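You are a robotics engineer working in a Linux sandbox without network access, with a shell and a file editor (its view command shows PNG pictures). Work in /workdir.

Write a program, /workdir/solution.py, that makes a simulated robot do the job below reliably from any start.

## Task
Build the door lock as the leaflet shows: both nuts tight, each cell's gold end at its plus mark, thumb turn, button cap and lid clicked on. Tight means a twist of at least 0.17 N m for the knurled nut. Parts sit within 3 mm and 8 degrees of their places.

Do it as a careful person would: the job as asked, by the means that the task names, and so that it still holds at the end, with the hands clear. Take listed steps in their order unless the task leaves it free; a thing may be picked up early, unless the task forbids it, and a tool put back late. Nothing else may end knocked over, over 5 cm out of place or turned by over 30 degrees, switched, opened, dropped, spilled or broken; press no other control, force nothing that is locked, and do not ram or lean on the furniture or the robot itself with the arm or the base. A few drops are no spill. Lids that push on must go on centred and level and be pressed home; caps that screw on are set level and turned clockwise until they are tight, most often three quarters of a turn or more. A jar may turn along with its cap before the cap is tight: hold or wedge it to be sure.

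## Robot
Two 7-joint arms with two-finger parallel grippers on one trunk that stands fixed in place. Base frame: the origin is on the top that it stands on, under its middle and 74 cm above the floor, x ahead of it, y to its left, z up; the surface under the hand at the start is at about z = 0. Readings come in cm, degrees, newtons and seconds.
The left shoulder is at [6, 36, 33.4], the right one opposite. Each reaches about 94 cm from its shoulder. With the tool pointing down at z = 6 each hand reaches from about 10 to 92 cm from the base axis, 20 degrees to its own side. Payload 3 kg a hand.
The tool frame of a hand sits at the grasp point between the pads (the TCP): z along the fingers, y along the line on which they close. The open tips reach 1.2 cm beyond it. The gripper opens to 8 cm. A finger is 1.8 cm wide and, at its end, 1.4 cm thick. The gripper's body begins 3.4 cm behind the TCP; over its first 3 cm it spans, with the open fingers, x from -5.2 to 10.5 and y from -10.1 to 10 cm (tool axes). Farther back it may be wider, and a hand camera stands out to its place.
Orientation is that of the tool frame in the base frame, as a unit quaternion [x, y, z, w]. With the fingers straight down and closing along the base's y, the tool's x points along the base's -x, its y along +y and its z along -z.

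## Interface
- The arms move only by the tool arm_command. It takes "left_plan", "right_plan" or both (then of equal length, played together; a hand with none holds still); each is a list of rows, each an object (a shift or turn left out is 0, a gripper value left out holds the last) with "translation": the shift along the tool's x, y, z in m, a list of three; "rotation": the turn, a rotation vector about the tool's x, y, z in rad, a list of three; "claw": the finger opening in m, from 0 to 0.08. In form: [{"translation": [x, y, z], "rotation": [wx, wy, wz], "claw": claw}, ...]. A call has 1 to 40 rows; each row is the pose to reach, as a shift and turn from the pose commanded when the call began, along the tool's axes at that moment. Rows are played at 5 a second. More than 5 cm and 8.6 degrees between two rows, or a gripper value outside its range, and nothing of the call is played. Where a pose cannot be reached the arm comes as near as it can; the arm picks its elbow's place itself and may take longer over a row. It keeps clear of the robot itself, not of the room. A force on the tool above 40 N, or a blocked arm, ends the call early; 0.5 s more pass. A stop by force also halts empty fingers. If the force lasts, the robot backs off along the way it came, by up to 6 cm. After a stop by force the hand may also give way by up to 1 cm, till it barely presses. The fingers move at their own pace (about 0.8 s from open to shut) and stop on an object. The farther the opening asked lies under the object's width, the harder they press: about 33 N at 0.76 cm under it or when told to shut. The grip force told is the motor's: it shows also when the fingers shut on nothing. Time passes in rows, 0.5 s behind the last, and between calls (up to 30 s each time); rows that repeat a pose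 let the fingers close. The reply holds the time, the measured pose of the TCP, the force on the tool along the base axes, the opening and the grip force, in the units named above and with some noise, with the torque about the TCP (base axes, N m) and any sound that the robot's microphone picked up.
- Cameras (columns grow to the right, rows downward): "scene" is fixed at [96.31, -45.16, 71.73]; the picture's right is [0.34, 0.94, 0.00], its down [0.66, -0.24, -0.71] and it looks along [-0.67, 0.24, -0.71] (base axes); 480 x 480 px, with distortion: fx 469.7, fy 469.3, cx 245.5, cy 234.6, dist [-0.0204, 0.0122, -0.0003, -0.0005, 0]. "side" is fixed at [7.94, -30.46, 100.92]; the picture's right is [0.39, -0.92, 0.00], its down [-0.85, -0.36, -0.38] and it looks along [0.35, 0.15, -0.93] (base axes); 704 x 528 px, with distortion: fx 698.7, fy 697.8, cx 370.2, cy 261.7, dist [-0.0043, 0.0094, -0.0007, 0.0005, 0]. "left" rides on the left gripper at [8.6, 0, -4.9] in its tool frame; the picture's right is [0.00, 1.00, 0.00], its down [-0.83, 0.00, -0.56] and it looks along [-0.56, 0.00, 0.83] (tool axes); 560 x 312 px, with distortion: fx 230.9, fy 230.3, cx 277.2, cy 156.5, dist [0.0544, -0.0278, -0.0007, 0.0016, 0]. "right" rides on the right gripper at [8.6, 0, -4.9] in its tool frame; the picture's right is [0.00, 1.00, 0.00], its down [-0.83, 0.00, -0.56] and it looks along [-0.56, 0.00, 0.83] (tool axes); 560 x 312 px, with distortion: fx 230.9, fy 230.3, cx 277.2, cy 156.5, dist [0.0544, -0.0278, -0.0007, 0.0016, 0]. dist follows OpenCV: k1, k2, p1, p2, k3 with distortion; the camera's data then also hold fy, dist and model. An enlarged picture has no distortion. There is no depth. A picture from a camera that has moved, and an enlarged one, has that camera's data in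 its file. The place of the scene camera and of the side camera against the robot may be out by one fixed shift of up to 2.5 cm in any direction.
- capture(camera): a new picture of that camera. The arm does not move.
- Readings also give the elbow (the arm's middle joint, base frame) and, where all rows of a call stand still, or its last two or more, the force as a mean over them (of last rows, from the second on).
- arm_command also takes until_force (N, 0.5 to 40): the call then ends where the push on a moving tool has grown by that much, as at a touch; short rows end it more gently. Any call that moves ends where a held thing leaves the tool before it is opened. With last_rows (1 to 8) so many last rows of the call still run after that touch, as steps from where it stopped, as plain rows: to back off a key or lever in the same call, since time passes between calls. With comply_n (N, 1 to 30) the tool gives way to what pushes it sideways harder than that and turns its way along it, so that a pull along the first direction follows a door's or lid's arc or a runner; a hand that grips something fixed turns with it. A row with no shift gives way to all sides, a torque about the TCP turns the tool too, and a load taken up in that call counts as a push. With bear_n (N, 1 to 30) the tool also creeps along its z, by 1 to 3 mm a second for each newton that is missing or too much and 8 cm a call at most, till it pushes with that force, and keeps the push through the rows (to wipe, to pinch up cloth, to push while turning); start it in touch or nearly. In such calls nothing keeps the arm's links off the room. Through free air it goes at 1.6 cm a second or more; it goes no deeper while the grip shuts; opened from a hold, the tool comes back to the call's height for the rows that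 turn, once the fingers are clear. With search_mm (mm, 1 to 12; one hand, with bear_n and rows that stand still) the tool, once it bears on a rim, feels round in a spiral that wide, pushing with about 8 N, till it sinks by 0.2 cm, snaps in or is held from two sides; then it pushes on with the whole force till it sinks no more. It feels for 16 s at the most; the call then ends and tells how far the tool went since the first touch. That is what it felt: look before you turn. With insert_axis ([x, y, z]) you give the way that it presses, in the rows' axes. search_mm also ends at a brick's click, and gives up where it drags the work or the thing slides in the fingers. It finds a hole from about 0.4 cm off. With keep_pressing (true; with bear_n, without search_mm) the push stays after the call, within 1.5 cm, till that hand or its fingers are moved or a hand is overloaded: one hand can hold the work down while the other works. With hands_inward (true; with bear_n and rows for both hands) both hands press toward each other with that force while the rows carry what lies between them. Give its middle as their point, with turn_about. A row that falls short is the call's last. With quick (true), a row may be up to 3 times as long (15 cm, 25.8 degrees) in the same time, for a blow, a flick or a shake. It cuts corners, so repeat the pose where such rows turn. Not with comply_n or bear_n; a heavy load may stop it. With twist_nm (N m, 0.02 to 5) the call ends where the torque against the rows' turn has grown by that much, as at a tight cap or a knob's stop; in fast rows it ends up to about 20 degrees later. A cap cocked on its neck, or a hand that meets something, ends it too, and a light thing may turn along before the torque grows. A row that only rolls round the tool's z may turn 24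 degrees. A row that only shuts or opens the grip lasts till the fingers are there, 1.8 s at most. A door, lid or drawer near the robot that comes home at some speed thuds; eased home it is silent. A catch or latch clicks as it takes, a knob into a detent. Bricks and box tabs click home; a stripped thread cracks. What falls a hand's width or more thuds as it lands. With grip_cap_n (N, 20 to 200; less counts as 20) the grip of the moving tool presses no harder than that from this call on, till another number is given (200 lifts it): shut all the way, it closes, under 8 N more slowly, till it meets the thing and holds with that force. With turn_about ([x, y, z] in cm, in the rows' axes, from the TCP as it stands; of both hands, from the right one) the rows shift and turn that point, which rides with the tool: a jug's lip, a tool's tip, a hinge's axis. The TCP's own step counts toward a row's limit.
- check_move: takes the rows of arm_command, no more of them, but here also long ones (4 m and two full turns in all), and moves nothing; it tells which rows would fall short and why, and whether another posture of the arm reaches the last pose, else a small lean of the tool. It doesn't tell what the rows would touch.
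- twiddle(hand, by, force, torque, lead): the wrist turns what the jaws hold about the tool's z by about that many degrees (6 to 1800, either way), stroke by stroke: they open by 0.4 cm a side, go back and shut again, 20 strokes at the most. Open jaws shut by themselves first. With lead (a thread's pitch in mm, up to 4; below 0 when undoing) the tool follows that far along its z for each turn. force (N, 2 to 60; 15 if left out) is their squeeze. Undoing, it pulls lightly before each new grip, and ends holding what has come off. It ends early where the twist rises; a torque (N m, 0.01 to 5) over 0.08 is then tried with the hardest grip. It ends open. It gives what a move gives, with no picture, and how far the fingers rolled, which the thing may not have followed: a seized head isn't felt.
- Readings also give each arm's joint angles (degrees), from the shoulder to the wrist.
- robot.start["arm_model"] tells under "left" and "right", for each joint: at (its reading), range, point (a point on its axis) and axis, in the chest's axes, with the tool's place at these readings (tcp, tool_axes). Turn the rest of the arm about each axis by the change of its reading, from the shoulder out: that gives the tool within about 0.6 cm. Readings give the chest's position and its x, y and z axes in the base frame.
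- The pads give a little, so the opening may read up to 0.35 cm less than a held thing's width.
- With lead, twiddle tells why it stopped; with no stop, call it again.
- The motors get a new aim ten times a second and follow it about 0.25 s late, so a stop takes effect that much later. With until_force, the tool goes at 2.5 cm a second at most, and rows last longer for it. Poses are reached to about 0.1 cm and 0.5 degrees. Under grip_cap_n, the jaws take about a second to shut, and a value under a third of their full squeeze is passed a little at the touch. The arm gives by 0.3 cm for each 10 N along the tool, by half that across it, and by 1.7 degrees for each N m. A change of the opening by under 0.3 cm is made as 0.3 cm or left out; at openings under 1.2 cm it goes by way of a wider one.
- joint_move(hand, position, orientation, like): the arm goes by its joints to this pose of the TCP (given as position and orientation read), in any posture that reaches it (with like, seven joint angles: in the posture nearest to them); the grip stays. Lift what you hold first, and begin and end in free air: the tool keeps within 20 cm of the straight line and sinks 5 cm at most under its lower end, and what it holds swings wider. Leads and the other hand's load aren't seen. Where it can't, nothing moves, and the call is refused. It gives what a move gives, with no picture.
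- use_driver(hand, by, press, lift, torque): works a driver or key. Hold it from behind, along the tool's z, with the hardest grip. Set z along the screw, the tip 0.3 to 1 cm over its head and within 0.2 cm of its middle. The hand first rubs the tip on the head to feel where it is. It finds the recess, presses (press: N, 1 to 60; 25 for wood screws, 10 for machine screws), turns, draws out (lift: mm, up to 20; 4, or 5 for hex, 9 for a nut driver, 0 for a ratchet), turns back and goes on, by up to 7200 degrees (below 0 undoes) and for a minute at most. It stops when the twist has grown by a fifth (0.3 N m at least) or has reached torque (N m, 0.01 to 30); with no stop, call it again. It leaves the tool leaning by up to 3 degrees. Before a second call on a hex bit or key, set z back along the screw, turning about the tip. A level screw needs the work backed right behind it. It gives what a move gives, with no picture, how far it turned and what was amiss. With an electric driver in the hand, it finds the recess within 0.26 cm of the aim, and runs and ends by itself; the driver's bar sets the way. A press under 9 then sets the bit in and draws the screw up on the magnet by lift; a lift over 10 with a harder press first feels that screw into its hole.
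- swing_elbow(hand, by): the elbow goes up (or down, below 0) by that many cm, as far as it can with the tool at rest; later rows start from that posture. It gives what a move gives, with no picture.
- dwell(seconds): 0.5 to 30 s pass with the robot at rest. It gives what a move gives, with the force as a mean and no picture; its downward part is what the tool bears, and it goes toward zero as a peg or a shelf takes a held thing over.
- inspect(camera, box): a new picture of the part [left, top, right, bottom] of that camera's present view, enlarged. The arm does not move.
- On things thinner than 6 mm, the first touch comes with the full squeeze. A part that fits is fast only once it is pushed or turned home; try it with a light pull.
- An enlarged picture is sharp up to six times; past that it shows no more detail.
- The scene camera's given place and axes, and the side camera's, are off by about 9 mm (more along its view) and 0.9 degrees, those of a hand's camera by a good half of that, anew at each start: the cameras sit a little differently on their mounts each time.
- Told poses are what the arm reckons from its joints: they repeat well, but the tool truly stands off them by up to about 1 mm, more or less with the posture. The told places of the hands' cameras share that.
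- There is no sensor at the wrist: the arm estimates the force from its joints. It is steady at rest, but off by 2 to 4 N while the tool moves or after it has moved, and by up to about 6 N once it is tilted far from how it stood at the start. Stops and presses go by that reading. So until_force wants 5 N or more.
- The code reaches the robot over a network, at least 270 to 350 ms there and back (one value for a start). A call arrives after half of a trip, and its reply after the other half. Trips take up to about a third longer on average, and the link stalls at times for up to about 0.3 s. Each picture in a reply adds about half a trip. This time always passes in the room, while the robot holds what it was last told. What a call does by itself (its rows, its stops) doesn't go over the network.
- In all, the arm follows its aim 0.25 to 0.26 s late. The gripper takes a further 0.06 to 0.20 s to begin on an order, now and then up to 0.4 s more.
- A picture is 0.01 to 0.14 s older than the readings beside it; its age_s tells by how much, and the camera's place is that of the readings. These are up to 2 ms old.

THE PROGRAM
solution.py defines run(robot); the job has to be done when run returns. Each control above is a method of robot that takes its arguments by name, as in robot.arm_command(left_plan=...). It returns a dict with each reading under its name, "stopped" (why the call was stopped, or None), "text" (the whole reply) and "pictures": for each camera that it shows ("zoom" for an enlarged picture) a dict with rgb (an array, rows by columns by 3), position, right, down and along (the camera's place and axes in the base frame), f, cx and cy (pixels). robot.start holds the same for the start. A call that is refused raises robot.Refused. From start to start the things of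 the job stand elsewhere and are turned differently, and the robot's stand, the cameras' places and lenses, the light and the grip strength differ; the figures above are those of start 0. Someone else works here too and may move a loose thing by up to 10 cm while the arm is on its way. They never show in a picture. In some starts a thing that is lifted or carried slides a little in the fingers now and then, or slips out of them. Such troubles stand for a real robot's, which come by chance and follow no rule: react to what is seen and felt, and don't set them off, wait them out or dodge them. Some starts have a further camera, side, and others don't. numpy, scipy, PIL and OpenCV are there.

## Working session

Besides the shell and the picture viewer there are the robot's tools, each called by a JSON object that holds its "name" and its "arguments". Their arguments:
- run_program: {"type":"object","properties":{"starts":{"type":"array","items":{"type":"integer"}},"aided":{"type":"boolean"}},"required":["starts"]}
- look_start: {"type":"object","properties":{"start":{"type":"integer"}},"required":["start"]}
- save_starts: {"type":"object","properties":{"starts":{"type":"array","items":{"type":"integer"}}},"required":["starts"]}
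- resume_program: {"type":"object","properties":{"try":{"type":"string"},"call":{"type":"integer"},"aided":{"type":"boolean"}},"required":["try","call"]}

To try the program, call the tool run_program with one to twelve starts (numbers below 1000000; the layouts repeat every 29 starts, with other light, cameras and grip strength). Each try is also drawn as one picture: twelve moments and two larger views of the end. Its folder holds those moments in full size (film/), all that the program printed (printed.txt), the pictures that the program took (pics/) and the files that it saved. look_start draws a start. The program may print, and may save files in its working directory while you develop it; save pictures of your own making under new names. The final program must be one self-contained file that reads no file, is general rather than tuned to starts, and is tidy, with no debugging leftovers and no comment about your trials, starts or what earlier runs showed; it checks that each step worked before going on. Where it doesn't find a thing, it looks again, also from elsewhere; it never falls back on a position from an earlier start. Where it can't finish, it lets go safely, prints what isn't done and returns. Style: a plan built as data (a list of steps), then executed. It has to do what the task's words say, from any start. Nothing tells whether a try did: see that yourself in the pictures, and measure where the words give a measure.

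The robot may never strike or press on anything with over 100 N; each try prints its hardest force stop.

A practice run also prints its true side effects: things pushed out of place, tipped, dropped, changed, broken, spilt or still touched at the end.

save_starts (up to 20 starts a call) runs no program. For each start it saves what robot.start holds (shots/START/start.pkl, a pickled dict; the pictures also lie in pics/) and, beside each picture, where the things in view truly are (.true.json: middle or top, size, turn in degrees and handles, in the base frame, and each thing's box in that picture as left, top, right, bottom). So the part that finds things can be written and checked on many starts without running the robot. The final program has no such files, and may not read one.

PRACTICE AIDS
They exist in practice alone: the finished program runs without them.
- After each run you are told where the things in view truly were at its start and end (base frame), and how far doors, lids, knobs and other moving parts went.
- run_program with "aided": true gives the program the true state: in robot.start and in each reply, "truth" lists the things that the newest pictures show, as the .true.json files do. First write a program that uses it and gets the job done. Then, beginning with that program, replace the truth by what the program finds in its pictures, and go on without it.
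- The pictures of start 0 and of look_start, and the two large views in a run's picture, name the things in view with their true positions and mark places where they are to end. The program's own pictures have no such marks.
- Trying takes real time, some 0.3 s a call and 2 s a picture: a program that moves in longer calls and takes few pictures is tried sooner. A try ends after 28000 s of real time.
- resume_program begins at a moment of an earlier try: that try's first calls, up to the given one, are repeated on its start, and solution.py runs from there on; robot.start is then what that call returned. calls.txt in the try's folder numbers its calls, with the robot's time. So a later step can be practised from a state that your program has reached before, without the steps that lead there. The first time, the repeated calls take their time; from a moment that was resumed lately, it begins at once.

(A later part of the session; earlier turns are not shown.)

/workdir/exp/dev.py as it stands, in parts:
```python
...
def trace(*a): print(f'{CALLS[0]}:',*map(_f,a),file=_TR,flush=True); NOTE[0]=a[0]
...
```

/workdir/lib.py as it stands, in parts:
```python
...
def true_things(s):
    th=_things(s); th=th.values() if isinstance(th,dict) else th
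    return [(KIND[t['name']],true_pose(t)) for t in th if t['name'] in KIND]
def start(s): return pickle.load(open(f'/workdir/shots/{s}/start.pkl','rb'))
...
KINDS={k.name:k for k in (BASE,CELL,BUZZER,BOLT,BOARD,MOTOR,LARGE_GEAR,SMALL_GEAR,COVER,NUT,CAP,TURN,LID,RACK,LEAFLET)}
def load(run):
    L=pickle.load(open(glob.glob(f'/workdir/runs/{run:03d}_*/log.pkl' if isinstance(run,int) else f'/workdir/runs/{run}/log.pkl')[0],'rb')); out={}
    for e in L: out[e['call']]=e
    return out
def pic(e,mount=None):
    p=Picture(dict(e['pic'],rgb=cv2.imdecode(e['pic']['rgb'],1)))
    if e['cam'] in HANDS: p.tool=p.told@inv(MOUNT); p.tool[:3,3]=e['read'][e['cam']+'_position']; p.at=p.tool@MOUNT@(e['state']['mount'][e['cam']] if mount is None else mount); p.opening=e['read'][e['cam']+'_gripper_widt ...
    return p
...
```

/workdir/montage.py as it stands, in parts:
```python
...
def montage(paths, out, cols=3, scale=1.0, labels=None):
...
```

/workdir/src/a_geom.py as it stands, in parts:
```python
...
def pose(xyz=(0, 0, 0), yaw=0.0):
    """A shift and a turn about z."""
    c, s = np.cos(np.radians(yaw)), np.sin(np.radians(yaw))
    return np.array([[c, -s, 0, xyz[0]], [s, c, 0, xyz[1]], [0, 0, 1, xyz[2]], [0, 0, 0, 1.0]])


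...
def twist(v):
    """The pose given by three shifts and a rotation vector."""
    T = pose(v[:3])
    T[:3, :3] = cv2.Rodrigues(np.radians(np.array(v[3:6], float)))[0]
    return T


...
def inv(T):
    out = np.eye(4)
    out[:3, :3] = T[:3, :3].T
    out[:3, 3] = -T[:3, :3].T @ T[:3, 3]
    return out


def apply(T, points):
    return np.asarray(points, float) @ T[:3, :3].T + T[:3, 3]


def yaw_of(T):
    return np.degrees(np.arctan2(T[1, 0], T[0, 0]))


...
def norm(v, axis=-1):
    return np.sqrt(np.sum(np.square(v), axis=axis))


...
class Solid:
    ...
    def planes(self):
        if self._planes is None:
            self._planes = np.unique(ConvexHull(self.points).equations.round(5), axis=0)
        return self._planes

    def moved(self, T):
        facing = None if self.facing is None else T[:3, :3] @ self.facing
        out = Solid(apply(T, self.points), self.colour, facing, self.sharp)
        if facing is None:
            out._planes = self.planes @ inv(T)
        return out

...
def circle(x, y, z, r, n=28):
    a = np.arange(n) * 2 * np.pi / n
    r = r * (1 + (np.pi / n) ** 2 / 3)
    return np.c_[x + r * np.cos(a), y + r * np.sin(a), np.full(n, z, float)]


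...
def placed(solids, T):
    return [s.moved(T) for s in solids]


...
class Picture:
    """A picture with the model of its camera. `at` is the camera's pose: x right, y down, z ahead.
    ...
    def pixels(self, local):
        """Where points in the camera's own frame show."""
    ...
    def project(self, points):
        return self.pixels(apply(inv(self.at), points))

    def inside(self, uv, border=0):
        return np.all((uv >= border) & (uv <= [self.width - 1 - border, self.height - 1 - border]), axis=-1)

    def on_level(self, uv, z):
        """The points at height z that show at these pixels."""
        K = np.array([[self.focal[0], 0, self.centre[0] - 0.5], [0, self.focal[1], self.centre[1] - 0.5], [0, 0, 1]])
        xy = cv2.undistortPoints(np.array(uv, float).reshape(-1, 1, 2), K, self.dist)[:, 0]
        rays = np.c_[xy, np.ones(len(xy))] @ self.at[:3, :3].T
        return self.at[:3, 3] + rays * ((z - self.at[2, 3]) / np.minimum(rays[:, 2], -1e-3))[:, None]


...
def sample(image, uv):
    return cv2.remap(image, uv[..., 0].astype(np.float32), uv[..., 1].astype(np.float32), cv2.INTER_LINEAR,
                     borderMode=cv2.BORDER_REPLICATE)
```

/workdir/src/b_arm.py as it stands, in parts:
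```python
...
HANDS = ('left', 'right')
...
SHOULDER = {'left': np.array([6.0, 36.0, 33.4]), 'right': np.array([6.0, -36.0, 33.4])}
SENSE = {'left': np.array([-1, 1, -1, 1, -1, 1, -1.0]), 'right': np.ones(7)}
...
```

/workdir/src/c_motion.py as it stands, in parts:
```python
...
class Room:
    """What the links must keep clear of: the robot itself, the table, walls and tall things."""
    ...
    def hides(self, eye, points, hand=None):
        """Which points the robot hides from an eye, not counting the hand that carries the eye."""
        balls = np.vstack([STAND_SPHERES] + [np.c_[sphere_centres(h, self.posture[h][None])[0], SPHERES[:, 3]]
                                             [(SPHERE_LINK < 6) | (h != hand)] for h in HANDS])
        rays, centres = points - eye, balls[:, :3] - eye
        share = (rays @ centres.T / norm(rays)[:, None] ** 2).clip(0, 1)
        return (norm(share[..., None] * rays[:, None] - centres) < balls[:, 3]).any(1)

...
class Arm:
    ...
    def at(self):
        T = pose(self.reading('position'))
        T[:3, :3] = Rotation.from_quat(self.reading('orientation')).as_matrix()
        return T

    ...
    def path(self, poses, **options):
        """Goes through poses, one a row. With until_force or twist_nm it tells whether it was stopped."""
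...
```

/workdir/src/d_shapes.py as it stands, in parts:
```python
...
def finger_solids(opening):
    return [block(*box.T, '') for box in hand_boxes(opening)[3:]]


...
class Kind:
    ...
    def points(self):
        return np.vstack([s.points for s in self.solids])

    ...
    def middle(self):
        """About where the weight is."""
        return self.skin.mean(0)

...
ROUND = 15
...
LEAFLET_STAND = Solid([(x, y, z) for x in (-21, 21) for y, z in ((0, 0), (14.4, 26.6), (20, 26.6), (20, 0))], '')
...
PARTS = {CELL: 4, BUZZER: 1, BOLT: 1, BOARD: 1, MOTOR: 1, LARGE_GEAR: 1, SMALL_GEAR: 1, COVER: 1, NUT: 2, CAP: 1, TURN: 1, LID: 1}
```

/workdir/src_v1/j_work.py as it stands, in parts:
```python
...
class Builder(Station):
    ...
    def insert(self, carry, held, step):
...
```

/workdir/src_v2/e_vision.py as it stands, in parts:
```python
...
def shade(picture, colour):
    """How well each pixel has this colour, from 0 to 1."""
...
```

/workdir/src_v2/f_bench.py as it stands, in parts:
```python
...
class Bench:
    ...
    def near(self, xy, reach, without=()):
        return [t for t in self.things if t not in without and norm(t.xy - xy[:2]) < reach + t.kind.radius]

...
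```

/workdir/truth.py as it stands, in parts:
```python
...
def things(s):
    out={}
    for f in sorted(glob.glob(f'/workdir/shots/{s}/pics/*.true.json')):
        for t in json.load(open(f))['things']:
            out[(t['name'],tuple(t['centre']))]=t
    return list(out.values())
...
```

```bash
cd /workdir && cat > mkset.py <<'E'
from lib import *
import os
out=[]
for d in sorted(os.listdir('runs')):
    if int(d[:3])<14 or not os.path.exists(f'runs/{d}/log.pkl'): continue
    s=int(d.split('start')[1]); L=load(d); es=[e for c,e in sorted(L.items()) if c>0 and e['cam'] in HANDS and e['state']]
    if not es: continue
    tr=open(f'runs/{d}/trace.txt').read().split('\n'); first=min([int(l.split(':')[0]) for l in tr if ': ==' in l]+[9999])
    es=[e for e in es if e['call']<=first]
    last=es[-1]['state']; fixed=[(n,T) for n,T,f in last['things'] if n in('base','rack')]
    lf=[l for l in tr if ': leaflet [' in l]
    if not lf: continue
    v=[float(x) for x in lf[-1].split('[')[1].strip(']').split()]
    n=0
    for e in es:
        if e['box'] is None and e['call']>5:
            e['state']['mount']=last['mount']; rd=e['read']
            out.append(dict(run=d,s=s,e=e,fixed=fixed,leaf=fixed[0][1]@twist(v),truth=[(k.name,T) for k,T in true_things(s)])); n+=1
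    print(d,n,len(out[-1]['truth']),end='; ')
pickle.dump(out,open('set_survey.pkl','wb')); print(len(out))
E
python mkset.py; cat truth.py montage.py
```

```text
014_start1 8 16; 014_start12 2 16; 014_start16 2 16; 014_start19 2 16; 014_start2 15 16; 014_start21 6 16; 014_start28 12 16; 014_start3 2 16; 014_start34 2 16; 014_start4 2 16; 014_start7 2 16; 014_start8 2 16; 015_start0 8 16; 015_start1 11 16; 015_start16 9 16; 015_start2 11 16; 015_start3 9 16; 015_start5 15 16; 020_start0 20 16; 020_start1 11 16; 020_start4 36 16; 020_start6 20 16; 021_start4 37 16; 021_start6 22 16; 021_start7 8 16; 021_start8 17 16; 291
import json,glob,pickle
def things(s):
    out={}
    for f in sorted(glob.glob(f'/workdir/shots/{s}/pics/*.true.json')):
        for t in json.load(open(f))['things']:
            out[(t['name'],tuple(t['centre']))]=t
    return list(out.values())
if __name__=='__main__':
    for s in range(40):
        d=pickle.load(open(f'shots/{s}/start.pkl','rb'))
        T=things(s)
        print(s,len(T),list(d['pictures']),d['left_position'],d['right_position'],d['left_orientation'],d['right_orientation'])
        for t in sorted(T,key=lambda t:t['name']):
            if s<3 or t['tilt'] or t['foot_top_z'][0]>0.05: print('    ',{k:v for k,v in t.items() if k!='box'})
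import sys, cv2, numpy as np
def montage(paths, out, cols=3, scale=1.0, labels=None):
    ims=[]
    for i,p in enumerate(paths):
        im=cv2.imread(p) if isinstance(p,str) else p
        if im is None: im=np.zeros((100,100,3),np.uint8)
        im=cv2.resize(im,None,fx=scale,fy=scale,interpolation=cv2.INTER_AREA if scale<1 else cv2.INTER_CUBIC)
        lab=labels[i] if labels else (p[-32:] if isinstance(p,str) else str(i))
        cv2.putText(im,lab,(4,14),cv2.FONT_HERSHEY_SIMPLEX,0.45,(0,0,255),1,cv2.LINE_AA)
        ims.append(im)
    h=max(i.shape[0] for i in ims); w=max(i.shape[1] for i in ims)
    rows=(len(ims)+cols-1)//cols
    M=np.zeros((rows*h,cols*w,3),np.uint8)
    for k,im in enumerate(ims):
        r,c=divmod(k,cols); M[r*h:r*h+im.shape[0],c*w:c*w+im.shape[1]]=im
    cv2.imwrite(out,M)
if __name__=='__main__':
    montage(sys.argv[4:],sys.argv[1],int(sys.argv[2]),float(sys.argv[3]))
```

```bash
cd /workdir && cat > t_col.py <<'E'
from lib import *
S=pickle.load(open('set_survey.pkl','rb'))
def sil(p,solids,m=None,v=1):
    m=np.zeros((p.height,p.width),np.uint8) if m is None else m
    for s in solids:
        loc=apply(inv(p.at),s.points)
        if loc[:,2].min()>.3: cv2.fillConvexPoly(m,cv2.convexHull((p.pixels(loc)*16).astype(np.int32)),v,shift=4)
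    return m
H={}
for d in S:
    p=pic(d['e']); shade(p,'black'); l,r,b=p.shades['tones']; F=np.stack([l,(r+b)/2,r-b],-1)
    base=d['fixed'][0][1]
    occ=sil(p,placed(finger_solids(p.opening),p.tool)+[LEAFLET_STAND.moved(d['leaf'])]); 
    room=Room(); room.posture={h:np.array(d['e']['read'][h+'_joint angles'])*SENSE[h] for h in HANDS}
    uv=np.stack(np.meshgrid(np.arange(0,560,4),np.arange(0,312,4)),-1).reshape(-1,2); W=p.on_level(uv,0); Q=apply(inv(base),W)
    ok=(np.abs(Q[:,0])<40)&(Q[:,1]>-20)&(Q[:,1]<24)&~room.hides(p.at[:3,3],W,d['e']['cam'])
    ok=cv2.resize(ok.reshape(78,140).astype('u1'),(560,312),interpolation=cv2.INTER_NEAREST)>0
    ok&=cv2.dilate(occ,np.ones((15,15)))==0
    every=np.zeros_like(occ)
    for n,T in d['fixed']+d['truth']:
        m=sil(p,placed(KINDS[n].solids,T)); every|=m
        m=(cv2.erode(m,np.ones((5,5)))>0)&ok
        if m.sum(): H.setdefault(n,[]).append(F[m][np.random.randint(0,m.sum(),150)])
    m=ok&(cv2.dilate(every,np.ones((7,7)))==0); near=m&(cv2.dilate(every,np.ones((21,21)))>0)
    if m.sum(): H.setdefault('table',[]).append(F[m][np.random.randint(0,m.sum(),1500)])
    if near.sum(): H.setdefault('near',[]).append(F[near][np.random.randint(0,near.sum(),1500)])
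ims=[];labs=[]
for n in ('table','near','cover','buzzer','bolt','motor','large gear','lid','thumb turn','nut','board','base'):
    X=np.vstack(H[n]); row=[]
    for k in (1,2):
        h=np.histogram2d(X[:,0],X[:,k],bins=(100,80),range=((-2.5,1),(-.4,.4)))[0][::-1]; h=np.log1p(h*2e4/len(X)*5); im=cv2.resize((255-255*h/7).clip(0,255).astype('u1'),None,fx=2,fy=2,interpolation=0); im=cv2.cvtColor(im,cv2.COLOR_GRAY2BGR)
        for x in np.arange(-.3,.4,.1): im[::3,int(round((x+.4)*200))]=(255,0,0) if abs(x)>.01 else (0,0,255)
        for y in np.arange(-2,1,.5): im[int((1-y)/3.5*200),::3]=(255,0,0) if y else (0,0,255)
        im[:,0]=0; row.append(im)
    ims.append(np.hstack(row)); labs.append(n)
montage(ims,'view/a.png',4,1,labs)
E
python t_col.py
```

```text
(no output)
```

View /workdir/view/a.png

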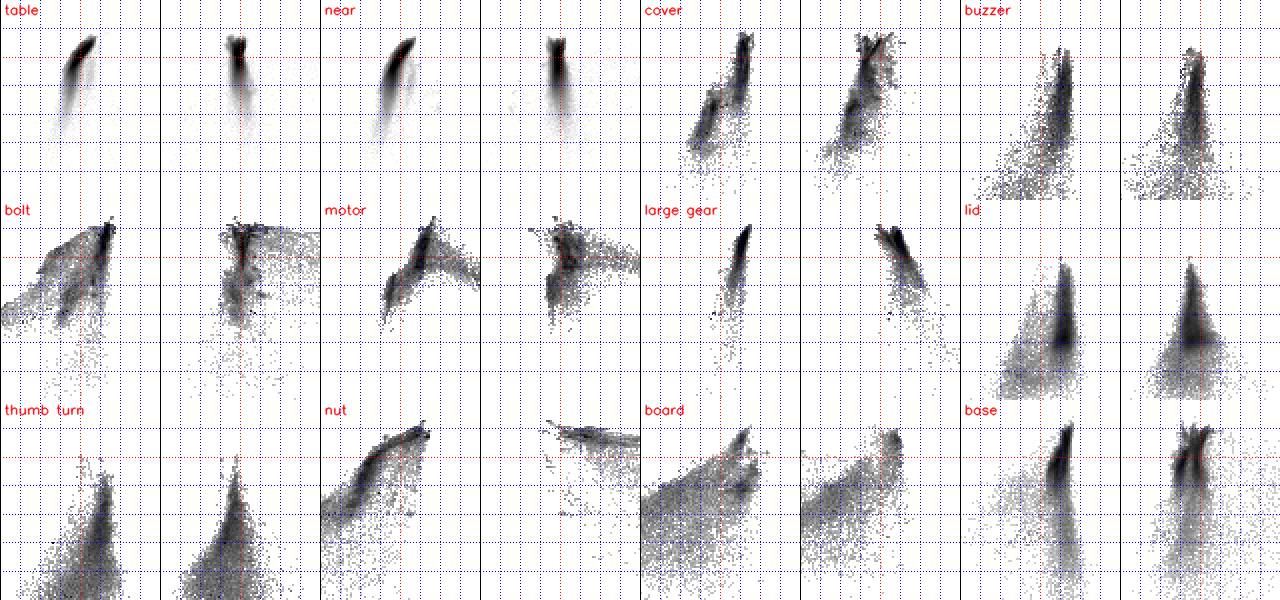

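```bash
cd /workdir && cat > t_y.py <<'E'
from lib import *
ims=[];labs=[]
for s in (6,7,8):
    L=load(f'021_start{s}')
    for l in open(f'runs/021_start{s}/trace.txt'):
        if ': VIEW' in l:
            c=int(l.split(':')[0]); im=pic(L[c]).rgb[...,::-1]; h,w=im.shape[:2]; im=im[:,(w-h)//2:(w+h)//2]; m=h//7
            ims.append(cv2.resize(im[m:-m,m:-m],(148,148),interpolation=cv2.INTER_AREA)); labs.append(f'{s}:{c}')
print(len(ims),h,w); montage(ims,'view/a.png',9,1,labs)
E
python t_y.py
```

```text
66 312 560
```

View /workdir/view/a.png

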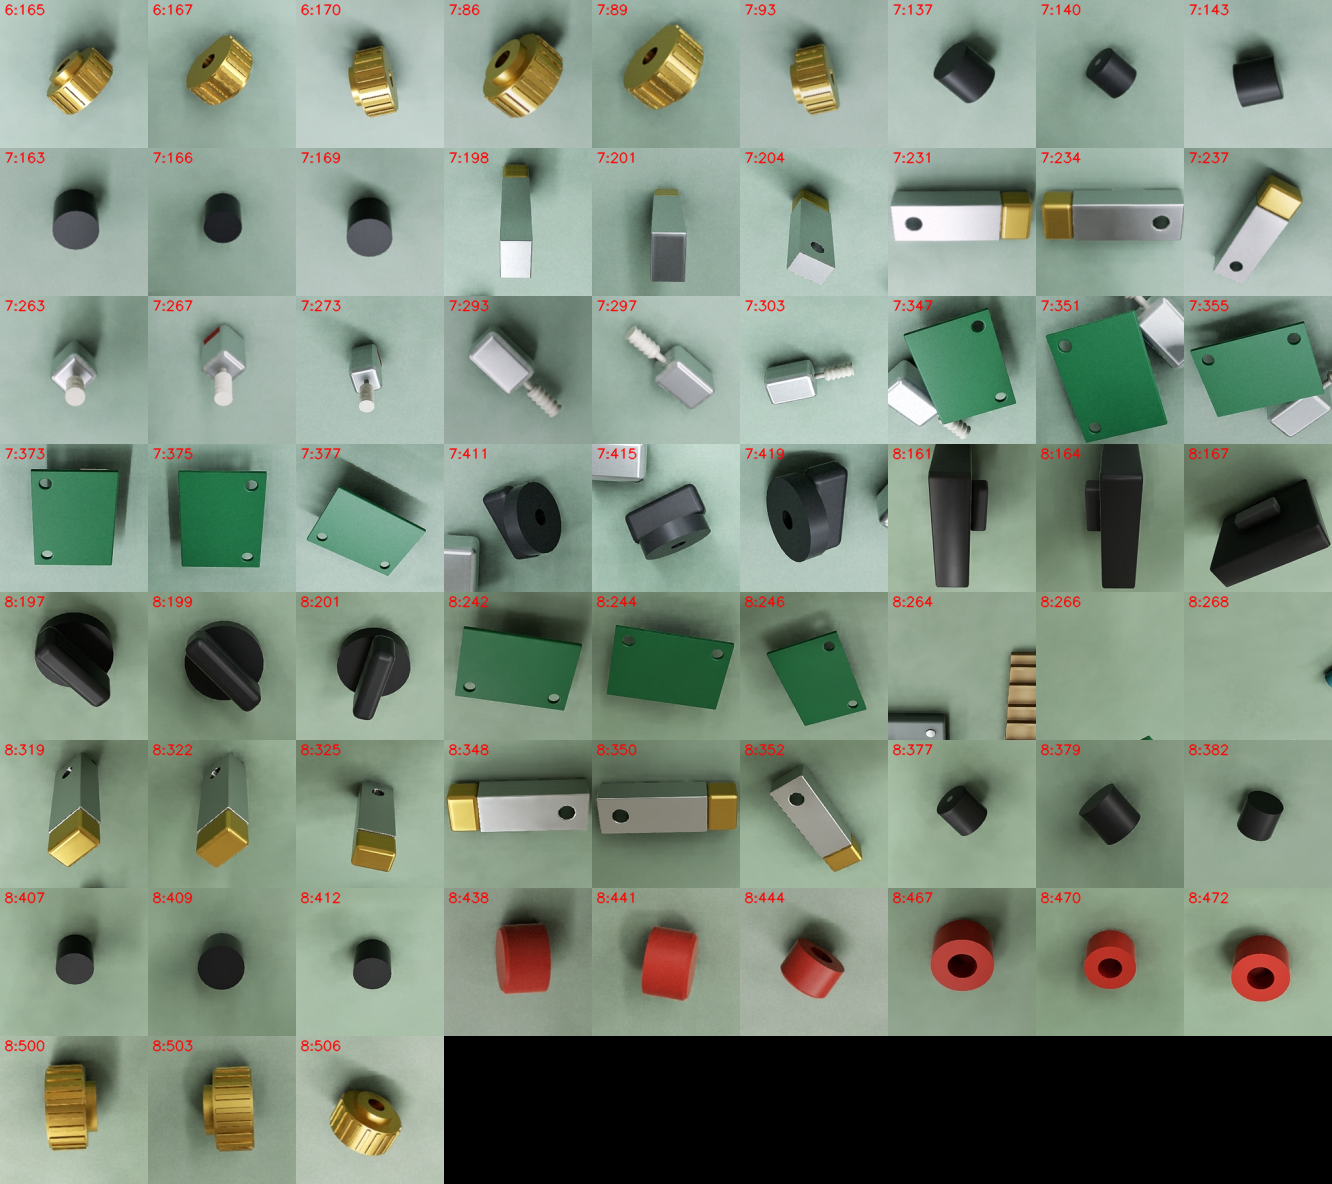

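```bash
cd /workdir && grep -nE "near|== (bolt|buzzer|tip bolt|tip buzzer)" runs/020_start6/trace.txt runs/021_start7/trace.txt runs/021_start8/trace.txt | grep -A1 -E "bolt|buzzer" | cut -c1-120; cat > t_y.py <<'E'
from lib import *
ims=[];labs=[]
for a in sys.argv[1:]:
    r,c=a.split(':'); im=pic(load(r)[int(c)]).rgb[...,::-1]; ims.append((255*(im/255)**.75).astype('u1')); labs.append(a)
montage(ims,'view/a.png',3,.8,labs)
E
```

```text
runs/020_start6/trace.txt:168:227: == buzzer relay left 11.35 1.40 15.00 358.50
runs/020_start6/trace.txt:170:238: near [0.02 -0.01 -0.01 0.00 0.00 -0.35] 0.95 TRUE [-0.05 -0.09 -0.06] 3 tilt 0
runs/020_start6/trace.txt:174:247: == buzzer direct left 8.73 1.40 0.00 412.50
runs/020_start6/trace.txt:176:253: near [0.03 -0.01 -0.06 -0.00 0.00 0.58] 1.00 TRUE [-0.06 -0.07 -0.11] 4 tilt 0
runs/020_start6/trace.txt:183:265: == bolt relay left 17.26 2.00 0.01 441.60
runs/020_start6/trace.txt:185:274: near [0.08 -0.02 -0.02 0.00 0.00 -0.23] 0.69 TRUE [0.04 -0.02 -0.08] -0 tilt 0
runs/020_start6/trace.txt:193:282: == bolt relay right 20.16 2.00 15.00 475.40
runs/020_start6/trace.txt:195:293: near [0.10 0.04 -0.04 -0.00 -0.00 0.13] 0.85 TRUE [-0.02 -0.02 -0.09] 1 tilt 0
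runs/020_start6/trace.txt:199:306: == bolt direct right 27.07 2.00 0.00 532.20
runs/020_start6/trace.txt:201:312: near [-0.04 -0.08 0.00 0.00 -0.00 -0.03] 0.93 TRUE [0.07 0.03 -0.05] 0 tilt 0
--
runs/021_start7/trace.txt:100:116: == tip buzzer 0 right 1.40 -24.00 56.00 80.00 0.46 [48.27 -37.65]
runs/021_start7/trace.txt:102:123: near [-0.02 0.00 -0.07 0.00 0.00 -0.39] 1.00 TRUE [0.10 -0.05 -0.13] 2 tilt 0
runs/021_start7/trace.txt:111:146: == tip buzzer 1 right 1.40 -15.00 56.00 161.00 0.18 [48.27 -37.65]
runs/021_start7/trace.txt:120:172: == tip bolt 0 left 2.00 -24.00 64.00 88.00 0.00 [37.66 -39.77]
runs/021_start7/trace.txt:122:182: near [0.07 -0.00 -0.02 0.00 -0.01 -0.19] 0.78 TRUE [-0.05 0.01 -0.08] 0 tilt 0
runs/021_start7/trace.txt:131:209: == tip bolt 1 right 2.00 -0.00 64.00 154.00 0.00 [52.51 -54.62]
runs/021_start7/trace.txt:142:247: near [0.14 -0.01 0.01 -0.00 0.01 0.33] 0.92 TRUE [0.03 -0.16 -0.04] 1 tilt 0
--
runs/021_start8/trace.txt:245:294: == tip bolt 0 left 2.00 -24.00 64.00 88.00 0.00 [63.43 52.95]
runs/021_start8/trace.txt:247:302: near [-0.11 -0.01 -0.03 -0.00 -0.01 -0.10] 0.74 TRUE [0.05 0.06 -0.08] -0 tilt 0
runs/021_start8/trace.txt:257:329: == tip bolt 1 left 2.00 -15.00 56.00 161.00 0.00 [71.92 48.71]
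runs/021_start8/trace.txt:266:356: == tip buzzer 0 left 1.40 -24.00 56.00 80.00 0.46 [40.10 46.55]
runs/021_start8/trace.txt:268:363: near [0.02 0.02 -0.06 -0.00 0.00 0.74] 1.00 TRUE [0.05 -0.10 -0.12] -7 tilt 0
runs/021_start8/trace.txt:277:384: == tip buzzer 1 left 1.40 -15.00 56.00 161.00 0.18 [40.10 46.55]
runs/021_start8/trace.txt:288:424: near [0.03 -0.03 -0.04 0.00 -0.00 -0.25] 0.99 TRUE [-0.03 0.05 -0.05] -3 tilt 0
```

```bash
cd /workdir && python t_y.py 020_start6:274 020_start6:293 020_start6:312 021_start7:182 021_start8:302 021_start7:231 021_start7:234 021_start8:348 021_start8:352 020_start6:238 021_start7:123 021_start8:363
```

```text
(no output)
```

View /workdir/view/a.png

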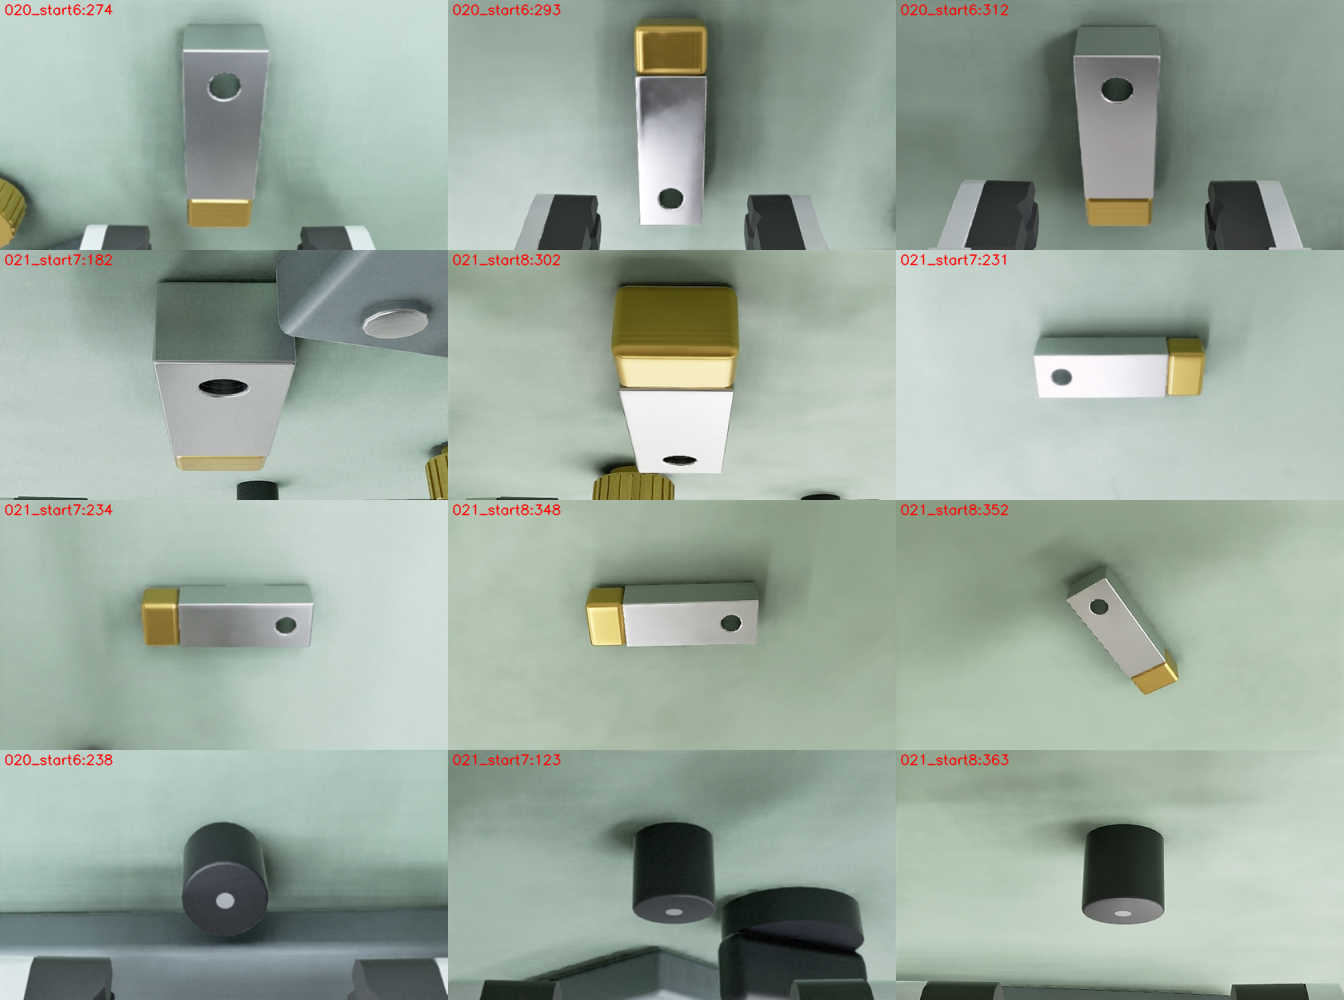

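```bash
cd /workdir && cp -r src src_v3 && cat > t_y.py <<'E'
from lib import *
for k in PARTS:
    lo,hi=k.points.min(0),k.points.max(0); G=np.random.default_rng(0).uniform(lo,hi,(60000,3)); ins=np.zeros(len(G),bool)
    for s in k.solids:
        if s.facing is None: ins|=(G@s.planes[:,:3].T+s.planes[:,3]).max(1)<0
    com=G[ins].mean(0); H=np.unique(ConvexHull(k.points).equations.round(4),axis=0)
    depth=-(H[:,:3]@com+H[:,3]); foot=com+H[:,:3]*depth[:,None]; st=(foot@H[:,:3].T+H[:,3]).max(1)<2e-3
    seen=[]
    for i in np.argsort(depth):
        n=H[i,:3]
        if st[i] and all((abs(n[2]-m[2])>.05 if k.period==ROUND else n@m<.97) for m in seen):
            seen.append(n); ax=np.cross(n,[0,0,-1]); a=np.degrees(np.arccos(-n[2]))
            print(k.name,com.round(2),k.middle.round(2),'tilt',a.round(),'rotvec',(ax/max(norm(ax),1e-9)*a).round(),'h',depth[i].round(2))
E
python t_y.py | grep -v "^cell"; grep -h '"size"' -m1 -A4 shots/0/pics/*side*.true.json | head -3; python - <<'E'
import sys; sys.path.insert(0,'/workdir')
from truth import things
print({t['name']:t['size'] for t in things(0)})
E
```

```text
buzzer [ 0.   -0.    0.65] [0.   0.   0.65] tilt 0.0 rotvec [0. 0. 0.] h 0.65
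buzzer [ 0.   -0.    0.65] [0.   0.   0.65] tilt 180.0 rotvec [0. 0. 0.] h 0.65
buzzer [ 0.   -0.    0.65] [0.   0.   0.65] tilt 90.0 rotvec [76. 48.  0.] h 0.68
bolt [ 0.03 -0.    0.61] [ 0.16 -0.    0.64] tilt 0.0 rotvec [ 0. -0. -0.] h 0.61
bolt [ 0.03 -0.    0.61] [ 0.16 -0.    0.64] tilt 179.0 rotvec [  -0. -179.   -0.] h 0.65
bolt [ 0.03 -0.    0.61] [ 0.16 -0.    0.64] tilt 90.0 rotvec [90. -0.  0.] h 1.0
bolt [ 0.03 -0.    0.61] [ 0.16 -0.    0.64] tilt 90.0 rotvec [-90.   0.   0.] h 1.0
bolt [ 0.03 -0.    0.61] [ 0.16 -0.    0.64] tilt 90.0 rotvec [ 0. 90.  0.] h 3.17
bolt [ 0.03 -0.    0.61] [ 0.16 -0.    0.64] tilt 90.0 rotvec [  0. -90.   0.] h 3.2
board [ 0.09 -0.04  0.51] [0.03 0.01 0.33] tilt 0.0 rotvec [ 0. -0.  0.] h 0.51
board [ 0.09 -0.04  0.51] [0.03 0.01 0.33] tilt 180.0 rotvec [0. 0. 0.] h 1.09
board [ 0.09 -0.04  0.51] [0.03 0.01 0.33] tilt 136.0 rotvec [-136.    0.    0.] h 1.12
board [ 0.09 -0.04  0.51] [0.03 0.01 0.33] tilt 158.0 rotvec [-158.    0.    0.] h 1.18
board [ 0.09 -0.04  0.51] [0.03 0.01 0.33] tilt 123.0 rotvec [123.   0.   0.] h 1.28
motor [ 0.24 -0.    0.85] [ 0.57 -0.    0.88] tilt 0.0 rotvec [0. 0. 0.] h 0.85
motor [ 0.24 -0.    0.85] [ 0.57 -0.    0.88] tilt 180.0 rotvec [  0. 180.   0.] h 0.86
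motor [ 0.24 -0.    0.85] [ 0.57 -0.    0.88] tilt 90.0 rotvec [90.  0.  0.] h 0.89
motor [ 0.24 -0.    0.85] [ 0.57 -0.    0.88] tilt 90.0 rotvec [-90.   0.   0.] h 0.89
motor [ 0.24 -0.    0.85] [ 0.57 -0.    0.88] tilt 90.0 rotvec [ -0. -90.  -0.] h 1.64
motor [ 0.24 -0.    0.85] [ 0.57 -0.    0.88] tilt 67.0 rotvec [  0. -67.  -0.] h 1.73
motor [ 0.24 -0.    0.85] [ 0.57 -0.    0.88] tilt 113.0 rotvec [  -0. -113.   -0.] h 1.73
motor [ 0.24 -0.    0.85] [ 0.57 -0.    0.88] tilt 90.0 rotvec [ 34. -83.   0.] h 1.75
motor [ 0.24 -0.    0.85] [ 0.57 -0.    0.88] tilt 90.0 rotvec [-34. -83.  -0.] h 1.75
motor [ 0.24 -0.    0.85] [ 0.57 -0.    0.88] tilt 90.0 rotvec [ 0. 90.  0.] h 3.39
large gear [-0.   -0.    0.52] [-0.01  0.01  0.51] tilt 0.0 rotvec [0. 0. 0.] h 0.52
large gear [-0.   -0.    0.52] [-0.01  0.01  0.51] tilt 180.0 rotvec [-0.  0. -0.] h 1.08
large gear [-0.   -0.    0.52] [-0.01  0.01  0.51] tilt 131.0 rotvec [111. -70.   0.] h 1.35
large gear [-0.   -0.    0.52] [-0.01  0.01  0.51] tilt 90.0 rotvec [ 76. -48.   0.] h 1.77
small gear [-0.   -0.    0.56] [-0.01  0.    0.59] tilt 0.0 rotvec [0. 0. 0.] h 0.56
small gear [-0.   -0.    0.56] [-0.01  0.    0.59] tilt 180.0 rotvec [0. 0. 0.] h 1.04
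small gear [-0.   -0.    0.56] [-0.01  0.    0.59] tilt 118.0 rotvec [100. -63.   0.] h 1.05
cover [0.03 0.01 1.76] [-0.04  0.08  1.92] tilt 0.0 rotvec [ 0. -0.  0.] h 1.76
cover [0.03 0.01 1.76] [-0.04  0.08  1.92] tilt 180.0 rotvec [0. 0. 0.] h 2.74
cover [0.03 0.01 1.76] [-0.04  0.08  1.92] tilt 90.0 rotvec [-90.   0.  -0.] h 5.78
cover [0.03 0.01 1.76] [-0.04  0.08  1.92] tilt 90.0 rotvec [90.  0.  0.] h 5.8
cover [0.03 0.01 1.76] [-0.04  0.08  1.92] tilt 90.0 rotvec [-0. 90.  0.] h 6.26
cover [0.03 0.01 1.76] [-0.04  0.08  1.92] tilt 90.0 rotvec [  0. -90.   0.] h 6.32
nut [ 0.   -0.01  0.77] [-0.01  0.    0.72] tilt 180.0 rotvec [0. 0. 0.] h 0.63
nut [ 0.   -0.01  0.77] [-0.01  0.    0.72] tilt 0.0 rotvec [0. 0. 0.] h 0.77
nut [ 0.   -0.01  0.77] [-0.01  0.    0.72] tilt 90.0 rotvec [64. 64.  0.] h 1.23
button cap [ 0.   -0.    0.59] [-0.    0.    0.55] tilt 0.0 rotvec [0. 0. 0.] h 0.59
button cap [ 0.   -0.    0.59] [-0.    0.    0.55] tilt 180.0 rotvec [0. 0. 0.] h 0.61
button cap [ 0.   -0.    0.59] [-0.    0.    0.55] tilt 90.0 rotvec [76. 48.  0.] h 0.94
thumb turn [ 0.   -0.    0.85] [-0.    0.01  0.92] tilt 0.0 rotvec [0. 0. 0.] h 0.85
thumb turn [ 0.   -0.    0.85] [-0.    0.01  0.92] tilt 129.0 rotvec [129.   0.   0.] h 1.07
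thumb turn [ 0.   -0.    0.85] [-0.    0.01  0.92] tilt 129.0 rotvec [-129.    0.    0.] h 1.08
thumb turn [ 0.   -0.    0.85] [-0.    0.01  0.92] tilt 180.0 rotvec [0. 0. 0.] h 1.35
thumb turn [ 0.   -0.    0.85] [-0.    0.01  0.92] tilt 77.0 rotvec [ 9. 77.  0.] h 1.63
thumb turn [ 0.   -0.    0.85] [-0.    0.01  0.92] tilt 77.0 rotvec [  9. -77.   0.] h 1.64
lid [ 0.02 -0.01  1.1 ] [-0.    0.    1.24] tilt 0.0 rotvec [0. 0. 0.] h 1.2
lid [ 0.02 -0.01  1.1 ] [-0.    0.    1.24] tilt 160.0 rotvec [160.   0.   0.] h 2.08
lid [ 0.02 -0.01  1.1 ] [-0.    0.    1.24] tilt 160.0 rotvec [-160.    0.   -0.] h 2.09
lid [ 0.02 -0.01  1.1 ] [-0.    0.    1.24] tilt 180.0 rotvec [-0.  0.  0.] h 2.1
lid [ 0.02 -0.01  1.1 ] [-0.    0.    1.24] tilt 90.0 rotvec [90.  0.  0.] h 3.29
lid [ 0.02 -0.01  1.1 ] [-0.    0.    1.24] tilt 90.0 rotvec [-90.   0.   0.] h 3.31
lid [ 0.02 -0.01  1.1 ] [-0.    0.    1.24] tilt 90.0 rotvec [ 0. 90.  0.] h 4.08
lid [ 0.02 -0.01  1.1 ] [-0.    0.    1.24] tilt 90.0 rotvec [  0. -90.   0.] h 4.12
{"time_s": 0.0, "things": [{"name": "dead bolt", "centre": [28.7, -31.3, 0.7], "size": [6.4, 2.0, 1.3], "yaw": -139.0, "tilt": 0, "foot_top_z": [0.0, 1.3], "box": [419, 371, 449, 420]}, {"name": "round buzzer", "centre": [45.9, -28.9, 0.7], "size": [1.4, 1.4, 1.3], "yaw": -72.0, "tilt": 0, "foot_top_z": [0.0, 1.3], "box": [454, 277, 464, 289]}, {"name": "worm motor", "centre": [10.7, 4.1, 0.9], "size": [5.0, 1.8, 1.7], "yaw": -37.0, "tilt": 0, "foot_top_z": [0.0, 1.7], "box": [127, 406, 166, 433]}, {"name": "large gear", "centre": [14.5, -2.9, 0.8], "size": [3.0, 3.0, 1.6], "yaw": -180.0, "tilt": 0, "foot_top_z": [0.0, 1.6], "box": [193, 399, 220, 426]}, {"name": "small gear", "centre": [14.2, 10.2, 0.8], "size": [2.0, 2.0, 1.6], "yaw": 46.0, "tilt": 0, "foot_top_z":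 [0.0, 1.6], "box": [114, 370, 132, 388]}, {"name": "circuit board", "centre": [12.3, -10.2, 0.8], "size": [5.0, 3.6, 1.6], "yaw": -30.0, "tilt": 0, "foot_top_z": [0.0, 1.6], "box": [225, 426, 269, 470]}, {"name": "lock cover", "centre": [49.5, -51.3, 2.3], "size": [12.6, 11.6, 4.5], "yaw": -156.0, "tilt": 0, "foot_top_z": [0.0, 4.5], "box": [635, 291, 663, 338]}, {"name": "teal cell", "centre": [32.4, 13.5, 0.7], "size": [1.4, 5.0, 1.4], "yaw": -160.0, "tilt": 0, "foot_top_z": [0.0, 1.4], "box": [146, 254, 181, 264]}, {"name": "teal cell", "centre": [38.0, 8.2, 0.7], "size": [1.4, 5.0, 1.4], "yaw": -147.0, "tilt": 0, "foot_top_z": [0.0, 1.4], "box": [195, 233, 230, 247]}, {"name": "teal cell", "centre": [45.6, 0.3, 0.7], "size": [1.4, 5.0, 1.4], "yaw": 60.0, "tilt": 0, "foot_top_z": [0.0, 1.4], "box": [265, 205, 296, 229]}, {"name": "teal cell", "centre": [36.4, -1.3, 1.2], "size": [1.4, 5.0, 1.4], "yaw": -53.0, "tilt": 7, "foot_top_z": [0.4, 2.0], "box": [256, 254, 272, 288]}, {"name": "knurled nut", "centre": [51.1, -37.2, 0.7], "size": [2.2, 2.2, 1.4], "yaw": 109.0, "tilt": 0, "foot_top_z": [0.0, 1.4], "box": [514, 263, 532, 282]}, {"name": "knurled nut", "centre": [65.9, -31.8, 0.7], "size": [2.2, 2.2, 1.4], "yaw": 31.0, "tilt": 0, "foot_top_z": [0.0, 1.4], "box": [511, 171, 528, 188]}, {"name": "thumb turn", "centre": [49.8, -24.8, 1.1], "size": [3.4, 2.8, 2.2], "yaw": 134.0, "tilt": 0, "foot_top_z": [0.0, 2.2], "box": [432, 242, 454, 262]}, {"name": "red button cap", "centre": [52.4, -29.4, 0.6], "size": [1.9, 1.9, 1.2], "yaw": 50.0, "tilt": 0, "foot_top_z": [0.0, 1.2], "box": [470, 240, 484, 254]}, {"name": "battery lid", "centre": [43.4, -10.4, 1.6], "size": [8.3, 6.7, 3.2], "yaw": -41.0, "tilt": 0, "foot_top_z": [0.0, 3.2], "box": [305, 221, 372, 284]}]}
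{'dead bolt': [6.4, 2.0, 1.3], 'round buzzer': [1.4, 1.4, 1.3], 'worm motor': [5.0, 1.8, 1.7], 'large gear': [3.0, 3.0, 1.6], 'small gear': [2.0, 2.0, 1.6], 'circuit board': [5.0, 3.6, 1.6], 'lock cover': [12.6, 11.6, 4.5], 'teal cell': [1.4, 5.0, 1.4], 'knurled nut': [2.2, 2.2, 1.4], 'thumb turn': [3.4, 2.8, 2.2], 'red button cap': [1.9, 1.9, 1.2], 'battery lid': [8.3, 6.7, 3.2]}
```

```bash
cd /workdir && cat > t_y.py <<'E'
from lib import *
P=pickle.load(open('plates.pkl','rb')); ims=[];labs=[]
for s in (0,1,2,3,5,8,9,12,13,17,21,25):
    B=pose(P[s][:3,3],round(yaw_of(P[s])/45)*45); d=start(s)
    g=np.stack(np.meshgrid(np.arange(-100,100,.625),np.arange(60,-60,-.625)),-1); W=apply(B,np.concatenate([g,0*g[...,:1]],-1))
    im=np.zeros(g.shape[:2]+(3,),'u1')
    for c in ('side','scene'):
        if c in d['pictures']:
            p=Picture(d['pictures'][c]); uv=p.project(W); ok=p.inside(uv); im[ok]=sample(p.rgb[...,::-1].copy(),uv)[ok]
    for x in range(0,320,32): im[::4,x]=(0,0,255)
    for y in range(0,192,32): im[y,::4]=(0,0,255)
    for h in HANDS:
        q=apply(inv(B),SHOULDER[h]); cv2.circle(im,(int((q[0]+100)*1.6),int((60-q[1])*1.6)),4,(255,0,0),-1)
    ims.append(im); labs.append(str(s))
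montage(ims,'view/a.png',4,1,labs)
E
python t_y.py
```

```text
(no output)
```

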